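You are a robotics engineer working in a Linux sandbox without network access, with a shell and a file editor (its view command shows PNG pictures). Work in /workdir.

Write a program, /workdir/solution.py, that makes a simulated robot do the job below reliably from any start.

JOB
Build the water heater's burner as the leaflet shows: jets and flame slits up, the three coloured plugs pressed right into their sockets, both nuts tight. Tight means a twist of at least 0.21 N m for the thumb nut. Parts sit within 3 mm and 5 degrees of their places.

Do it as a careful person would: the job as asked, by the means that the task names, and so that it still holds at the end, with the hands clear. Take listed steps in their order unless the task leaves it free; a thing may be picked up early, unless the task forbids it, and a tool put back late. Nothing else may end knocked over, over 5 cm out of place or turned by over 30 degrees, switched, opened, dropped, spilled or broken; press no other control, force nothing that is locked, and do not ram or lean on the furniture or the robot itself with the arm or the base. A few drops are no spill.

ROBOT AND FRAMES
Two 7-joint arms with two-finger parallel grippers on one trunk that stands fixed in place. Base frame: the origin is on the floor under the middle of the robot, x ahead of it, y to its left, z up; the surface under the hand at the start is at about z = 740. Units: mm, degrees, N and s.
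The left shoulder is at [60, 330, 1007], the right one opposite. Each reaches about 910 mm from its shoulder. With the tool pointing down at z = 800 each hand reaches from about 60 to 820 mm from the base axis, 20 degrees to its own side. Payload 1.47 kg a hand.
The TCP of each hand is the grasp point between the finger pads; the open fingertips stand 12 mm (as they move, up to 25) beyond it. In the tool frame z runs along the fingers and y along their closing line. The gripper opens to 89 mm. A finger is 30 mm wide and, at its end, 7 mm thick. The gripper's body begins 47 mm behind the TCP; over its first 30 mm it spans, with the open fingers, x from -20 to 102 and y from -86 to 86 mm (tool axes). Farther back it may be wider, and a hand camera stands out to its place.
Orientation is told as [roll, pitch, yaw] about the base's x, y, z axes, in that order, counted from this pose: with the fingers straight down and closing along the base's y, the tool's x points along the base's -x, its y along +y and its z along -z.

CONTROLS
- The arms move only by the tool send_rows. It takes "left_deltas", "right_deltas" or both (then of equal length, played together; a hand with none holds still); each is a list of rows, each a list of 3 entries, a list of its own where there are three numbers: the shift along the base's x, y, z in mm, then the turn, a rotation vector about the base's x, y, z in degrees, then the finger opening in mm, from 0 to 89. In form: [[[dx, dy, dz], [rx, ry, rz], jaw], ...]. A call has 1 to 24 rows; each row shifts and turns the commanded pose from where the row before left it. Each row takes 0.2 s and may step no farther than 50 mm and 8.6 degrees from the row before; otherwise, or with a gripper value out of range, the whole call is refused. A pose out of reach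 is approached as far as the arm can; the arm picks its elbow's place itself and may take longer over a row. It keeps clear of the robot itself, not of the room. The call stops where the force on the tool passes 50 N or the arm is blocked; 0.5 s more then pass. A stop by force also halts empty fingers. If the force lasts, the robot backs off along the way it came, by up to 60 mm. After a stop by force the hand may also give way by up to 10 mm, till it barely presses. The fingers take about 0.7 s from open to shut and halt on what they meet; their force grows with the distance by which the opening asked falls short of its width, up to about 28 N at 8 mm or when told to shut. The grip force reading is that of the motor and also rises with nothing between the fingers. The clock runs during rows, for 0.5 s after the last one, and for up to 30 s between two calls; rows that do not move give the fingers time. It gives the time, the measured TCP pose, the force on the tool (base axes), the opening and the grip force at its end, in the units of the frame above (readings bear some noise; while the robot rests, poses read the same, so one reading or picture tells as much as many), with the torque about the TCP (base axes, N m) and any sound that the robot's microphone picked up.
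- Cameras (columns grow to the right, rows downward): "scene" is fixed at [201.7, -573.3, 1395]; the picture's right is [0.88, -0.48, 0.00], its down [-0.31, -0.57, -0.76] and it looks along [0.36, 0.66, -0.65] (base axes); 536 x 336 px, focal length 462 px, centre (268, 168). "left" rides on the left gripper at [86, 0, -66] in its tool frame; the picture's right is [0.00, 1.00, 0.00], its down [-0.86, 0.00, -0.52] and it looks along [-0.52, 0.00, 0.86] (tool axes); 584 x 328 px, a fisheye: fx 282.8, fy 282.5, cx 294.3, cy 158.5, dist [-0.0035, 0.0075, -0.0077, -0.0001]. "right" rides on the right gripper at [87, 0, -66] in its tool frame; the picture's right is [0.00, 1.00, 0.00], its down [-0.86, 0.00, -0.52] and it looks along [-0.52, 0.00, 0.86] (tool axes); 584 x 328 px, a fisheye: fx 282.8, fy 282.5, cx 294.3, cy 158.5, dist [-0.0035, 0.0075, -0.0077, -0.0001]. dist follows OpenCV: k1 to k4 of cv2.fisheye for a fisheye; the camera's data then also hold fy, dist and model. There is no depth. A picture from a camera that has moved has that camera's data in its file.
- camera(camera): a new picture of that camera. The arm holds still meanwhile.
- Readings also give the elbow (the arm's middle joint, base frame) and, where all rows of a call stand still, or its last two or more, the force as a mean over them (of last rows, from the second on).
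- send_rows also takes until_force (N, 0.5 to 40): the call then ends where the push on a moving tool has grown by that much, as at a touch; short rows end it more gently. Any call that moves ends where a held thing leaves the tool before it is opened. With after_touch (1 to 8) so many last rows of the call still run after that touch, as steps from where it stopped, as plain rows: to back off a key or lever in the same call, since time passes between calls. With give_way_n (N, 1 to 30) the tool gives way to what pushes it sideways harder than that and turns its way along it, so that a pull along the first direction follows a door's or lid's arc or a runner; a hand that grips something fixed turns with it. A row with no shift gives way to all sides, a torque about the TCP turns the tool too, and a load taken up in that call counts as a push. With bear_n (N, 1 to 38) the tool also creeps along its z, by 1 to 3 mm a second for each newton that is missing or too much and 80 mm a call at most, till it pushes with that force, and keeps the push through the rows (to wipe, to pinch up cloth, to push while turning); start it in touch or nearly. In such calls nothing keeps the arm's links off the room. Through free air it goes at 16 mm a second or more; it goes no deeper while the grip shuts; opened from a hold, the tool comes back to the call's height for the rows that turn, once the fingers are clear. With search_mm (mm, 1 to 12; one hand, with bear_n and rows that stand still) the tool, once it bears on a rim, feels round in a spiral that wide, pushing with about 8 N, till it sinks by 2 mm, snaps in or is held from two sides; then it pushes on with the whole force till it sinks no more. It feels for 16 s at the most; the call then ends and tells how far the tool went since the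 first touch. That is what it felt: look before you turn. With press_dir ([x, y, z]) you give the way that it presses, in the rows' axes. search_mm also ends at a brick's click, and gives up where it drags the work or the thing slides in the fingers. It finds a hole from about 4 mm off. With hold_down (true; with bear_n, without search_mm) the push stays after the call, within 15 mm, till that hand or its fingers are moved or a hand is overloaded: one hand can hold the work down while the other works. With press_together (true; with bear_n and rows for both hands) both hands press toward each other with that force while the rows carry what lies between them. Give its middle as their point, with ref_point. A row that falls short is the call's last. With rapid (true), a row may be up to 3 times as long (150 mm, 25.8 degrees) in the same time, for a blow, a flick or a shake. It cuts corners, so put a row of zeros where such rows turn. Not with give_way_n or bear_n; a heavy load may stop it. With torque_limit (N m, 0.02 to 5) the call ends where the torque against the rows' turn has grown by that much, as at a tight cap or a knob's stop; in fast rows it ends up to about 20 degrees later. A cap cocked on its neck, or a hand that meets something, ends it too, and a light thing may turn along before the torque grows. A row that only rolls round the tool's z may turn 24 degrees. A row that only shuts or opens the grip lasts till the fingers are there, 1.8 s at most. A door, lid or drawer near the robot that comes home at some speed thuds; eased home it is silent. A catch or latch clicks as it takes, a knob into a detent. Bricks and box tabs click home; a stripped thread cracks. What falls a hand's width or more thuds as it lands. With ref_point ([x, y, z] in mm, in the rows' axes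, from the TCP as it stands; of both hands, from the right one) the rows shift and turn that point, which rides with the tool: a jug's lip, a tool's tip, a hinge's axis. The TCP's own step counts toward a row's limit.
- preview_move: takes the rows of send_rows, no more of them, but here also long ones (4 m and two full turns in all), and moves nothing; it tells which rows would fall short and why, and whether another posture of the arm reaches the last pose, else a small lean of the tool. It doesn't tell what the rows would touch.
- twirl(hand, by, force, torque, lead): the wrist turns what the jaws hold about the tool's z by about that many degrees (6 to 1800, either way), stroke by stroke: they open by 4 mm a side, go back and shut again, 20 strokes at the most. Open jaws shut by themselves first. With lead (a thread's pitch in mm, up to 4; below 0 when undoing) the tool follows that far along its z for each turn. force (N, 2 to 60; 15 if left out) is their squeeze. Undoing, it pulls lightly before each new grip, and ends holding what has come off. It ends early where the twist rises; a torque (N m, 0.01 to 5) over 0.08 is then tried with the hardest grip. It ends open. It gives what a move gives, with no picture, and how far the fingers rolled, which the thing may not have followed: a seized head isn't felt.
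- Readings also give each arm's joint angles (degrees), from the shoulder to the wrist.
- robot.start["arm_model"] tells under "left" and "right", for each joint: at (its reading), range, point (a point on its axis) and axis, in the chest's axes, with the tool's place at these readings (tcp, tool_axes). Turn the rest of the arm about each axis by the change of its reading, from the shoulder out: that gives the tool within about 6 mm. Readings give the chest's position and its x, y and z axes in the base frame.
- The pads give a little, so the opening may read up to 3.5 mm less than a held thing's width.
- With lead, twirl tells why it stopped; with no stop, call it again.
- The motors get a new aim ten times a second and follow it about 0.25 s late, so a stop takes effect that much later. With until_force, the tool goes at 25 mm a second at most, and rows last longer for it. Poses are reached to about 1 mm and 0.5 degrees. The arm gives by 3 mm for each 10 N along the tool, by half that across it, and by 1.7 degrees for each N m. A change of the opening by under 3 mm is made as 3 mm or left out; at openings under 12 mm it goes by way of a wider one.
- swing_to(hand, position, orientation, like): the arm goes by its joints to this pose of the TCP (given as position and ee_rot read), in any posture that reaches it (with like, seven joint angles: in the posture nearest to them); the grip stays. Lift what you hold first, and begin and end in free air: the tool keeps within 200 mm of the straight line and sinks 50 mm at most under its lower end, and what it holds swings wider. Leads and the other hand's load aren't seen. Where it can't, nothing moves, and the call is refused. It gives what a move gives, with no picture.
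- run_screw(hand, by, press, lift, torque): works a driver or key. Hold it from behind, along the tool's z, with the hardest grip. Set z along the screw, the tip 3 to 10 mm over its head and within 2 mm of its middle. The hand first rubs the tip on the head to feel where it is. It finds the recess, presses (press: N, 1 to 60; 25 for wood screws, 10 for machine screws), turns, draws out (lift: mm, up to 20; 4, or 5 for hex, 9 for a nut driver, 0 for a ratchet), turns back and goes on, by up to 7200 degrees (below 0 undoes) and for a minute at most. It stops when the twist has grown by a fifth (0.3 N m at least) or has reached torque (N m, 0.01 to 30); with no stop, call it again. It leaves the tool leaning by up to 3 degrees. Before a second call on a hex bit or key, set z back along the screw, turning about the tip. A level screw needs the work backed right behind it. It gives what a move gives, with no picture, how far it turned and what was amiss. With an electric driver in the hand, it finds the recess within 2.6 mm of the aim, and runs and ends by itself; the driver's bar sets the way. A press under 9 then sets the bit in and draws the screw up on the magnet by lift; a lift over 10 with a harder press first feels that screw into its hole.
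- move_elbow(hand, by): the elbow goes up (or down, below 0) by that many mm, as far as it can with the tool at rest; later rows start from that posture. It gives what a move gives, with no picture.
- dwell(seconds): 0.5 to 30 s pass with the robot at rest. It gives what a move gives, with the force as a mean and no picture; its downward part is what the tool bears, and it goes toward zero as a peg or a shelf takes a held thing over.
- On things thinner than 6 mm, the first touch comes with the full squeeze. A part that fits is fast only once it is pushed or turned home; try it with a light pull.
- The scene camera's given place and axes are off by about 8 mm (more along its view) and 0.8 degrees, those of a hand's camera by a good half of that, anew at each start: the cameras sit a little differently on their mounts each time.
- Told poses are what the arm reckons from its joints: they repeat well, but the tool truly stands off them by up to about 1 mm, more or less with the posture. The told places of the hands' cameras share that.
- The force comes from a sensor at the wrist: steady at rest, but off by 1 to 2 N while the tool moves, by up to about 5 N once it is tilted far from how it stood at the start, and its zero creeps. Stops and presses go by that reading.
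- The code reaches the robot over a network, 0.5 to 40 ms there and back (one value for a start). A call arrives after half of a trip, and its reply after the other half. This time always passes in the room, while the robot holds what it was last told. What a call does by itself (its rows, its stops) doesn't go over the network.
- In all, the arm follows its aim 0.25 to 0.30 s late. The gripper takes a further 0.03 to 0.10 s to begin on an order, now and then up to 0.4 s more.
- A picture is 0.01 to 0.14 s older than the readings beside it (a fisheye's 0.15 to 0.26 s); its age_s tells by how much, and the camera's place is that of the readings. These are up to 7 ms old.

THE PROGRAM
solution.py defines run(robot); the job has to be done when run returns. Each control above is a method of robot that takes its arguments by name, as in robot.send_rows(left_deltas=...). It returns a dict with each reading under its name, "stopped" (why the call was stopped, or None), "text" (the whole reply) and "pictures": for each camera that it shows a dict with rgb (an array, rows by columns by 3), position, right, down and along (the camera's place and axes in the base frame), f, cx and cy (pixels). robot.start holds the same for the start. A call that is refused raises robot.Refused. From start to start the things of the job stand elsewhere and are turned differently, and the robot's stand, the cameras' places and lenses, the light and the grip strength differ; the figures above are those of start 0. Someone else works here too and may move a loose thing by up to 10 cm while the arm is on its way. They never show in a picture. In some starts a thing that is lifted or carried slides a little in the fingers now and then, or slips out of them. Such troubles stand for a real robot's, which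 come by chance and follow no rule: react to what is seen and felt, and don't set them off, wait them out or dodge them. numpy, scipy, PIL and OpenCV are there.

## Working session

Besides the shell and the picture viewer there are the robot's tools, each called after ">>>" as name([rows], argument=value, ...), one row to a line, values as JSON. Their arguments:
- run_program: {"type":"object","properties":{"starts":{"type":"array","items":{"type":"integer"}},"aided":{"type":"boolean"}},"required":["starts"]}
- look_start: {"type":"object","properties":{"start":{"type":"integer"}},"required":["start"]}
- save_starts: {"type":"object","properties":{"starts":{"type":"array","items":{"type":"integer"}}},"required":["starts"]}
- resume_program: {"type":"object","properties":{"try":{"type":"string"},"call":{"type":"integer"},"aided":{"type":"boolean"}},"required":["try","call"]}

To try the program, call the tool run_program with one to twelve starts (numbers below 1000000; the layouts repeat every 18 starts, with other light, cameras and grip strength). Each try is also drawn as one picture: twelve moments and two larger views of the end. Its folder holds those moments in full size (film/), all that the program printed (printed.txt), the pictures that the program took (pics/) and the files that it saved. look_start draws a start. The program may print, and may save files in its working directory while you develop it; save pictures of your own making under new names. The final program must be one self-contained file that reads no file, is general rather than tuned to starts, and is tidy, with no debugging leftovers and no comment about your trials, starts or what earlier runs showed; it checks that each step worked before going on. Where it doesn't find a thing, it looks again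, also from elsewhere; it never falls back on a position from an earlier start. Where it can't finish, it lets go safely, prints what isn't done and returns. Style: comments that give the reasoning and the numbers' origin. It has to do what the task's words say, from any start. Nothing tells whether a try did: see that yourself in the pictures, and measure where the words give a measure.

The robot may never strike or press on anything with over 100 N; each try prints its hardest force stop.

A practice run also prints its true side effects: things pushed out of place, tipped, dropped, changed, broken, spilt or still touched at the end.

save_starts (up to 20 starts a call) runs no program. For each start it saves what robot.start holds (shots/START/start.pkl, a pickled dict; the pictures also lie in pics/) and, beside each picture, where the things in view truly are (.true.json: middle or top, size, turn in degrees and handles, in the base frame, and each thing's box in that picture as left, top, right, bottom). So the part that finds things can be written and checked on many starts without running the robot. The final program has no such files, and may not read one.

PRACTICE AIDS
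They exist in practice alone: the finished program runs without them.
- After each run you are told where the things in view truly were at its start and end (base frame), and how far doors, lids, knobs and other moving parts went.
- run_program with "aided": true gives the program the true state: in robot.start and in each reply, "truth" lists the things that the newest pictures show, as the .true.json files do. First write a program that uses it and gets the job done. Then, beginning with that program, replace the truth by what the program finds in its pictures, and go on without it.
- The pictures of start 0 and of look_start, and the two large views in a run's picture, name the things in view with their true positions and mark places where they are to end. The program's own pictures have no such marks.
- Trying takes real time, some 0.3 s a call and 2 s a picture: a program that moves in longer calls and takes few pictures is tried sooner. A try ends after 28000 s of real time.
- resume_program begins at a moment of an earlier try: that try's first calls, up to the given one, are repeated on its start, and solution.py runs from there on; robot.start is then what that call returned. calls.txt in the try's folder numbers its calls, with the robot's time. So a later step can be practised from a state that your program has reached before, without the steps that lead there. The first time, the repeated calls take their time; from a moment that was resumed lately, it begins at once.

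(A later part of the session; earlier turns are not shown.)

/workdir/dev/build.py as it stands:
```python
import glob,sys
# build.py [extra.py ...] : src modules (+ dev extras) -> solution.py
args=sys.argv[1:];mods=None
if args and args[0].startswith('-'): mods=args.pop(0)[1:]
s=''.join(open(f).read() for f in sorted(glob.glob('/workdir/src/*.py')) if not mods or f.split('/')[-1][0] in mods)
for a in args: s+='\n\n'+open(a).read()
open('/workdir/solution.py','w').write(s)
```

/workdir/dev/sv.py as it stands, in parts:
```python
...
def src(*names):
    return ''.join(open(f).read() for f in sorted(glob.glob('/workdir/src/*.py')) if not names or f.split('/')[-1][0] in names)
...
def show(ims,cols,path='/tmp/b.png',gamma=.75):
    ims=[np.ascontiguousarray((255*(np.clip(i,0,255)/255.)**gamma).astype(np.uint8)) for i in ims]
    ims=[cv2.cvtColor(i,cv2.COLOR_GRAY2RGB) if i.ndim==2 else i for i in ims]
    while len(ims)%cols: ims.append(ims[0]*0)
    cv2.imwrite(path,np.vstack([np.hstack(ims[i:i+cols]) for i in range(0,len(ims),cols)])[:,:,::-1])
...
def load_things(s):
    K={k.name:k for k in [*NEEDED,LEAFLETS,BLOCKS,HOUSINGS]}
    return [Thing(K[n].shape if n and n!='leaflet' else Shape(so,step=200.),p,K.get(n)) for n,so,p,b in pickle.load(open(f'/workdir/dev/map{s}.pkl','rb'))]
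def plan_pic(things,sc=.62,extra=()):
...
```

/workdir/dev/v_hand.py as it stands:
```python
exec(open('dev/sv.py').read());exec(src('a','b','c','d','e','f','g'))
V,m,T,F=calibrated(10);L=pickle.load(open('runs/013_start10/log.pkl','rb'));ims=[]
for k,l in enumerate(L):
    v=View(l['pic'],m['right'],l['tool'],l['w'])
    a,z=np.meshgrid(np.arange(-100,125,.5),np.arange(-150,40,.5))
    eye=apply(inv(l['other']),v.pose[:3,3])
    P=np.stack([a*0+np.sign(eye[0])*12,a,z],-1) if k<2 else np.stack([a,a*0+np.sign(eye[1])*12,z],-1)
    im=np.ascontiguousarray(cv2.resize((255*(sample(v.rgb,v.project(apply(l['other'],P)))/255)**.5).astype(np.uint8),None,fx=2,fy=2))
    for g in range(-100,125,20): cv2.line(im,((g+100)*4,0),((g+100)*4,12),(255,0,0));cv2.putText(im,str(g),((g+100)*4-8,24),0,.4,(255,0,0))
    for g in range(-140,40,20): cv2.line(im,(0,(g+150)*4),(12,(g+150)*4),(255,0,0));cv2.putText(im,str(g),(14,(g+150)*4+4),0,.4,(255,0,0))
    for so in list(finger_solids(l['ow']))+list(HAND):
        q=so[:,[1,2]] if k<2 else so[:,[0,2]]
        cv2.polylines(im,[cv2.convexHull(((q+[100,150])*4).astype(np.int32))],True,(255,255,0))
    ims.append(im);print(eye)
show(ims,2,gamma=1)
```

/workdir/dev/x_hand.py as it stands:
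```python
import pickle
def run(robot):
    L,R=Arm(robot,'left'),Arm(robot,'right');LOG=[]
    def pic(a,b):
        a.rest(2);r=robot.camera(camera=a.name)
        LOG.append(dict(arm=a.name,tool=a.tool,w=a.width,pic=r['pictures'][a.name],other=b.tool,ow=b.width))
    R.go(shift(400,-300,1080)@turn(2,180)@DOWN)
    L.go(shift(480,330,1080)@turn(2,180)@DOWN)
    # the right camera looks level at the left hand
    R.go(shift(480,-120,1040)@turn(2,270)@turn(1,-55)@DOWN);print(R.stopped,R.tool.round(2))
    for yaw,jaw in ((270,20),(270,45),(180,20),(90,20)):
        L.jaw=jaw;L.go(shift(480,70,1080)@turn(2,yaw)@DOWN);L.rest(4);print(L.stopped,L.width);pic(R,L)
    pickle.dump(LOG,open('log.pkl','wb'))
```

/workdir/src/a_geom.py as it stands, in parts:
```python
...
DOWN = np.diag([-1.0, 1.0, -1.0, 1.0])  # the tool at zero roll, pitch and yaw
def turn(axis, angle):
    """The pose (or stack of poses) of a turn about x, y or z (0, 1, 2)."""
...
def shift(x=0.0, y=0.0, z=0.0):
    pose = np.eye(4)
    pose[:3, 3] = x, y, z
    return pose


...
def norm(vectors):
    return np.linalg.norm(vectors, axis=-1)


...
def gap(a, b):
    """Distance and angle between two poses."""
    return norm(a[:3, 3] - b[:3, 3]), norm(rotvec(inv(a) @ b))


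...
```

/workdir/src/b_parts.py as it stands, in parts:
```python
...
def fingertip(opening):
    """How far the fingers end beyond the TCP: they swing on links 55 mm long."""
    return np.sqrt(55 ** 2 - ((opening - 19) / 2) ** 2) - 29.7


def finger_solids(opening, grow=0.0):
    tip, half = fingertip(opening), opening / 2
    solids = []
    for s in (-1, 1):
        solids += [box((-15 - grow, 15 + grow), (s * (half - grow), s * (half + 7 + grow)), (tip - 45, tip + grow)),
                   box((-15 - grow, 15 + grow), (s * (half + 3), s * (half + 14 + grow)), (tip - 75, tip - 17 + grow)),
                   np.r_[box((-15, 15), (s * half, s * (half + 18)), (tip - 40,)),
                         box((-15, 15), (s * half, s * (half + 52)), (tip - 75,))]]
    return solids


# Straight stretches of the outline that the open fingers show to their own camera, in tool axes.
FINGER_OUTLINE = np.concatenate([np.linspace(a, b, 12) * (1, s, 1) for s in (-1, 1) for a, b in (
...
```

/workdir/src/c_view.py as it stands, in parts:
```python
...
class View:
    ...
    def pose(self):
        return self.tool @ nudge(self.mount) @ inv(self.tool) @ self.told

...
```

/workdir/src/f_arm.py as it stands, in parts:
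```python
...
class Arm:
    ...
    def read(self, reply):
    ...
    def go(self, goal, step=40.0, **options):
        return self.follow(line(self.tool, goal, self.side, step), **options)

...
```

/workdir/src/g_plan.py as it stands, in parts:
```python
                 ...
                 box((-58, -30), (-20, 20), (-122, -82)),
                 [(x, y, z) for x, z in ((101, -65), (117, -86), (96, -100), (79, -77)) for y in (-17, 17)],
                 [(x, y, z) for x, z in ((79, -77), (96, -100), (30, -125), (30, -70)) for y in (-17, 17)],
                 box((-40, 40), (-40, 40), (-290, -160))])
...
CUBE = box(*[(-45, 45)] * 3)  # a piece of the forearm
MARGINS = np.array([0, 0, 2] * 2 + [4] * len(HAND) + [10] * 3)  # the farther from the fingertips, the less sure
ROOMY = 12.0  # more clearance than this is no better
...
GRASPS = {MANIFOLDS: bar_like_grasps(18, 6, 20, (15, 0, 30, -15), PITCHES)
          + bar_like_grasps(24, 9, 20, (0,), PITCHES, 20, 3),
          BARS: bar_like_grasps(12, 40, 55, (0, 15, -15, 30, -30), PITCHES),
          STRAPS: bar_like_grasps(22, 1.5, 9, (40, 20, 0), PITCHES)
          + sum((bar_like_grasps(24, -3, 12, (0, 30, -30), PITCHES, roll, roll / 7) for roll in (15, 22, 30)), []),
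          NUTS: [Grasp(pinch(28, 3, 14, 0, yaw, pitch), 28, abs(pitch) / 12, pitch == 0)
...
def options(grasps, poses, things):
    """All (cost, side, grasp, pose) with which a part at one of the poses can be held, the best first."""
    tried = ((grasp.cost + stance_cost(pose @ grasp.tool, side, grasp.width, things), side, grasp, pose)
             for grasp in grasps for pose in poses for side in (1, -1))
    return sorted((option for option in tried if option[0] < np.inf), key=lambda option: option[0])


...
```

View /tmp/b.png

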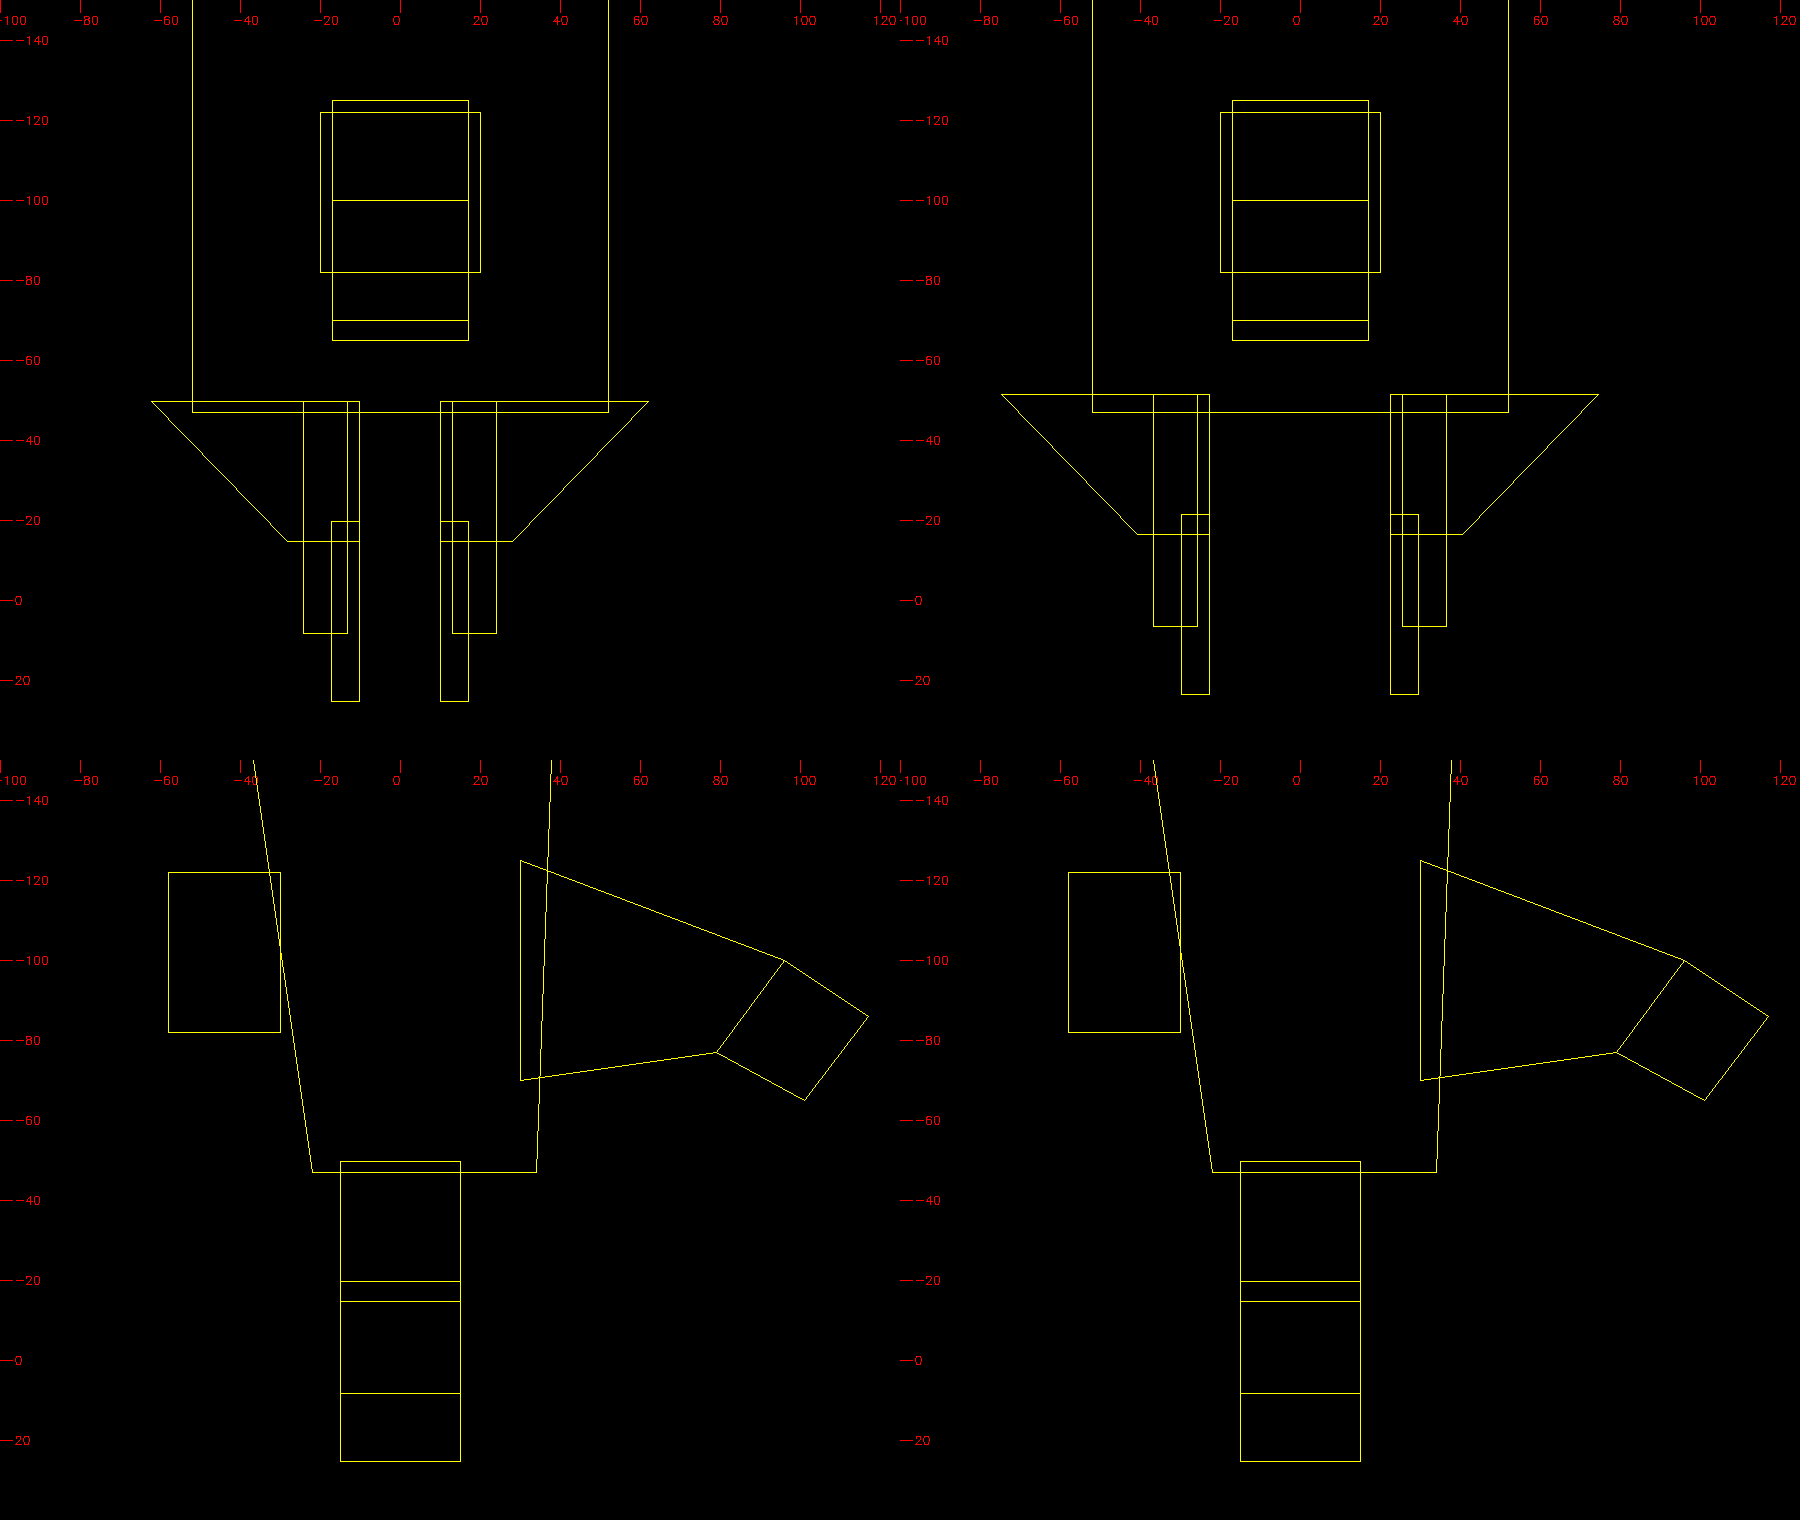

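```bash
cd /workdir && python3 - <<'E'
p='dev/x_hand.py';s=open(p).read()
s=s.replace("R.go(shift(480,-120,1040)@turn(2,270)@turn(1,-55)@DOWN)","R.go(shift(480,-130,1150)@turn(2,90)@turn(1,-45)@DOWN@shift(-86,0,66))")
s=s.replace("((270,20),(270,45),(180,20),(90,20))","((270,20),(270,45),(180,20),(180,89))").replace("shift(480,70,1080)","shift(480,110,1030)").replace("print(L.stopped,L.width)","print(L.stopped,L.width,gap(L.tool,shift(480,110,1030)@turn(2,yaw)@DOWN))")
open(p,'w').write(s)
E
python3 dev/build.py -abcf dev/x_hand.py; sed -i 's/013_start10/014_start10/' dev/v_hand.py
```

```text
(no output)
```

>>> run_program(starts=[10], aided=true)

```text
start 10: the program ran to its end; ended at 31 s after 19 calls; force stops 0; side effects: none; picture: runs/014_start10/film.png
truly, at the start (base frame, mm): burner frame middle [605.0, -50.0, 794.0], turned -90.0 degrees; jet manifold middle [744.0, -48.0, 753.0], turned -85.0 degrees; burner bar middle [540.0, 191.0, 775.0], turned -119.0 degrees; burner bar middle [523.0, 161.0, 775.0], turned -119.0 degrees; burner bar middle [507.0, 131.0, 775.0], turned -119.0 degrees; burner bar middle [573.0, -214.0, 775.0], turned -91.0 degrees; burner bar middle [573.0, -248.0, 775.0], turned -91.0 degrees; burner bar middle [572.0, -282.0, 775.0], turned -91.0 degrees; clamp strap middle [800.0, -26.0, 756.0], turned -91.0 degrees; thumb nut middle [755.0, 199.0, 747.0], turned 145.0 degrees; thumb nut middle [706.0, 126.0, 747.0], turned -127.0 degrees; pilot nozzle middle [485.0, -67.0, 747.0], turned 21.0 degrees; spark plug middle [662.0, -324.0, 747.0], turned -90.0 degrees; flame probe middle [610.0, -345.0, 747.0], turned 89.0 degrees; filter housing middle [553.0, -400.0, 793.0], turned 90.0 degrees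; slotted block middle [573.0, -248.0, 751.0], turned -91.0 degrees
truly, at the end (base frame, mm): burner frame middle [605.0, -50.0, 794.0], turned -90.0 degrees; jet manifold middle [744.0, -48.0, 753.0], turned -85.0 degrees; burner bar middle [540.0, 191.0, 775.0], turned -119.0 degrees; burner bar middle [523.0, 161.0, 775.0], turned -119.0 degrees; burner bar middle [507.0, 131.0, 775.0], turned -119.0 degrees; burner bar middle [573.0, -214.0, 775.0], turned -91.0 degrees; burner bar middle [573.0, -248.0, 775.0], turned -91.0 degrees; burner bar middle [572.0, -282.0, 775.0], turned -91.0 degrees; clamp strap middle [800.0, -26.0, 756.0], turned -91.0 degrees; thumb nut middle [755.0, 199.0, 747.0], turned 145.0 degrees; thumb nut middle [706.0, 126.0, 747.0], turned -127.0 degrees; pilot nozzle middle [485.0, -67.0, 747.0], turned 21.0 degrees; flame probe middle [610.0, -345.0, 747.0], turned 89.0 degrees; slotted block middle [523.0, 161.0, 751.0], turned -119.0 degrees; vinegar bottle middle [498.0, 310.0, 793.0], turned -90.0 degrees; pepper pot middle [388.0, 315.0, 769.0], turned 90.0 degrees
None [[-0.0000e+00 -1.0000e+00 -0.0000e+00  4.7920e+02]
 [-7.1000e-01  0.0000e+00  7.1000e-01 -2.3300e+01]
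 [-7.1000e-01  0.0000e+00 -7.1000e-01  1.1639e+03]
 [ 0.0000e+00  0.0000e+00  0.0000e+00  1.0000e+00]]
None 20.4 (np.float64(0.46904157598230717), np.float64(0.24487766449526324))
None 45.1 (np.float64(0.5196152422706418), np.float64(0.24487766449526324))
None 20.4 (np.float64(0.616441400296918), np.float64(0.41231051330801716))
None 88.8 (np.float64(0.7348469228349349), np.float64(0.3162277298936417))
```

```bash
cd /workdir && export OPENBLAS_NUM_THREADS=1 && python3 dev/v_hand.py
```

```text
[-242.61    0.61 -122.51]
[-242.51    0.51 -122.51]
[  -1.61  243.13 -121.76]
[   1.35  241.93 -122.26]
```

View /tmp/b.png

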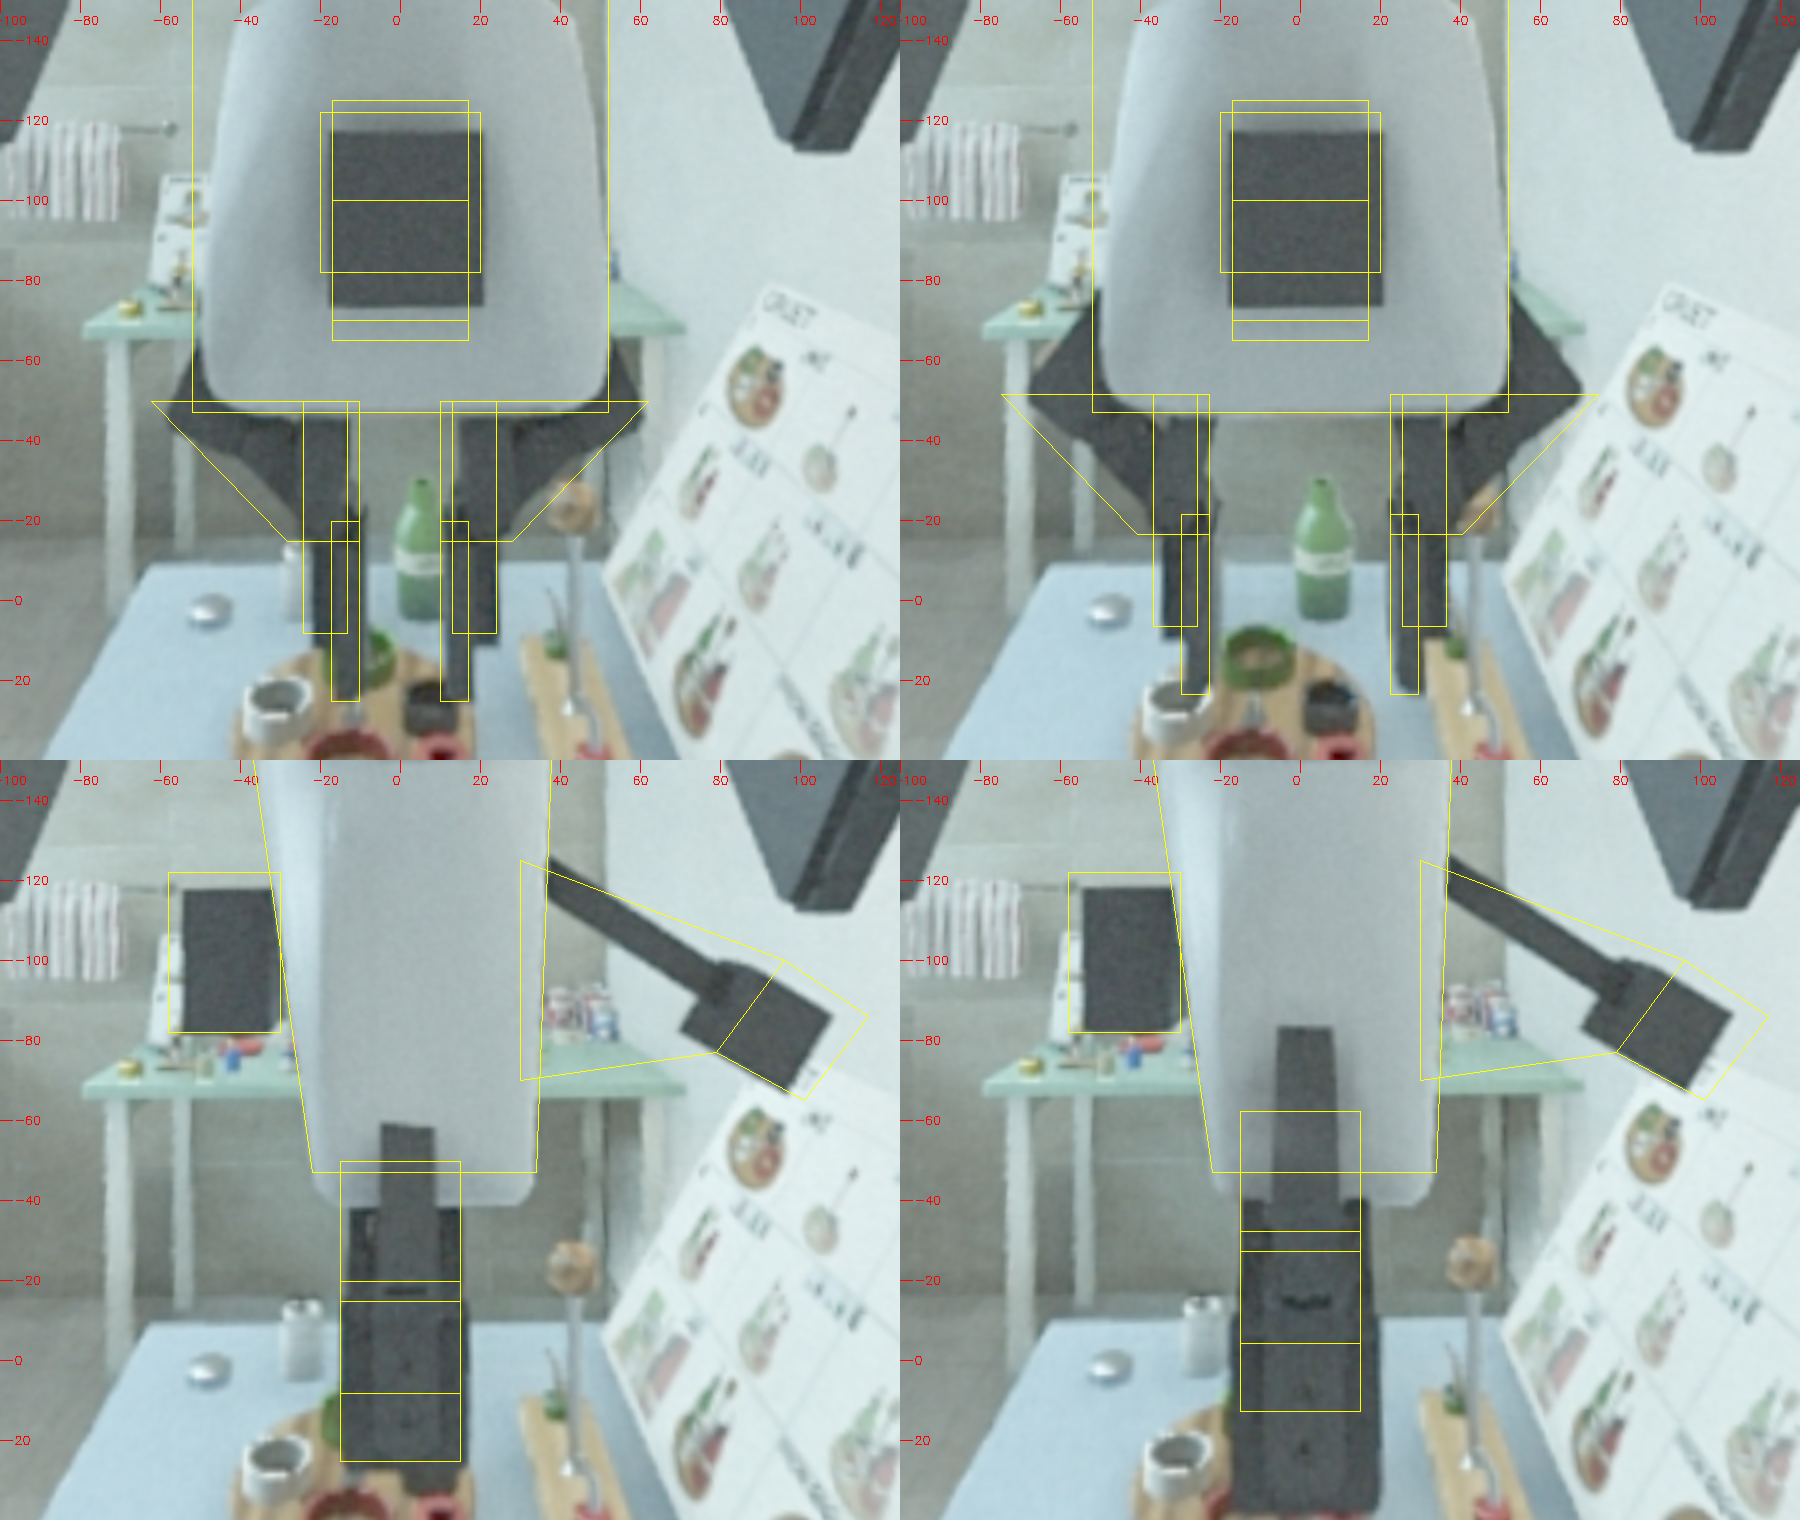

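```bash
cd /workdir && export OPENBLAS_NUM_THREADS=1 && python3 - <<'E'
p='src/b_parts.py';s=open(p).read()
i=s.index('def finger_solids');j=s.index('# Straight stretches')
s=s[:i]+'''def finger_solids(opening, grow=0.0):
    """In tool axes, for each finger: its pad, its thicker back, its heel, and the knuckle that drives it."""
    tip, half = fingertip(opening), opening / 2
    outlines = ((15, ((half - grow, tip), (half + 7, tip), (half + 7, tip - 45), (half - grow, tip - 45))),
                (15, ((half + 3, tip - 14), (half + 13, tip - 14), (half + 13, tip - 75), (half + 3, tip - 75))),
                (12, ((half + 13, tip - 43), (half + 26, tip - 56), (half + 26, tip - 75), (half + 13, tip - 75))),
                (7, ((half + 26, tip - 56), (51 + 0.78 * half, -37 - 0.72 * half), (52, -90), (half, tip - 75))))
    return [np.array([(x, s * (y + grow * (y > half)), z + grow) for y, z in outline for x in (-wide - grow, wide + grow)])
            for s in (-1, 1) for wide, outline in outlines]


'''+s[j:]
open(p,'w').write(s)
p='src/g_plan.py';s=open(p).read()
s=s.replace('''((101, -65), (117, -86), (96, -100), (79, -77)) for y in (-17, 17)],
                 [(x, y, z) for x, z in ((79, -77), (96, -100), (30, -125), (30, -70)) for y in (-17, 17)],''','''((98, -63), (113, -86), (84, -102), (69, -81)) for y in (-17, 17)],
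                 [(x, y, z) for x, z in ((75, -88), (84, -100), (34, -128), (34, -112)) for y in (-10, 10)],''')
s=s.replace("[0, 0, 2] * 2","[0, 0, 1, 2] * 2")
open(p,'w').write(s)
E
python3 - <<'E'
exec(open('/workdir/dev/sv.py').read());exec(src('a','b','c','d','e','f','g'))
ims=[]
for s,n,c in ((1,'white plug',0),(5,'white plug',0),(7,'red plug',0),(8,'white plug',0),(9,'blue plug',0),(11,'white plug',0),(13,'blue plug',0),(15,'white plug',0),(16,'white plug',0),(6,'manifold',0),(9,'manifold',0),(13,'manifold',0),(4,'bar',(597,-438)),(10,'red plug',0),(10,'white plug',0)):
    W=load_things(s);th=[t for t in W if t.kind and t.kind.name==n and (not c or norm(t.pose[:2,3]-c)<5)][0]
    if 'plug' in n: W=[t for t in W if t.kind is not MANIFOLDS]
    print(s,n,len(options(GRASPS[th.kind],[th.pose],[t for t in W if t is not th])),end='; ')
    im=np.pad(plan_pic(W,1.4),((200,200),(200,200),(0,0)));x,y=th.pose[:2,3];r,c=int((1010-x)*1.4)+200,int((650-y)*1.4)+200
    im=im[r-170:r+170,c-170:c+170].copy();cv2.putText(im,f'{s} {n}',(5,15),0,.5,(255,0,0));ims.append(np.pad(im,((1,1),(1,1),(0,0))))
show(ims,5,gamma=1)
E
```

```text
1 white plug 0; 5 white plug 0; 7 red plug 0; 8 white plug 0; 9 blue plug 1; 11 white plug 0; 13 blue plug 0; 15 white plug 0; 16 white plug 0; 6 manifold 17; 9 manifold 8; 13 manifold 1; 4 bar 3; 10 red plug 8; 10 white plug 3; 
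```

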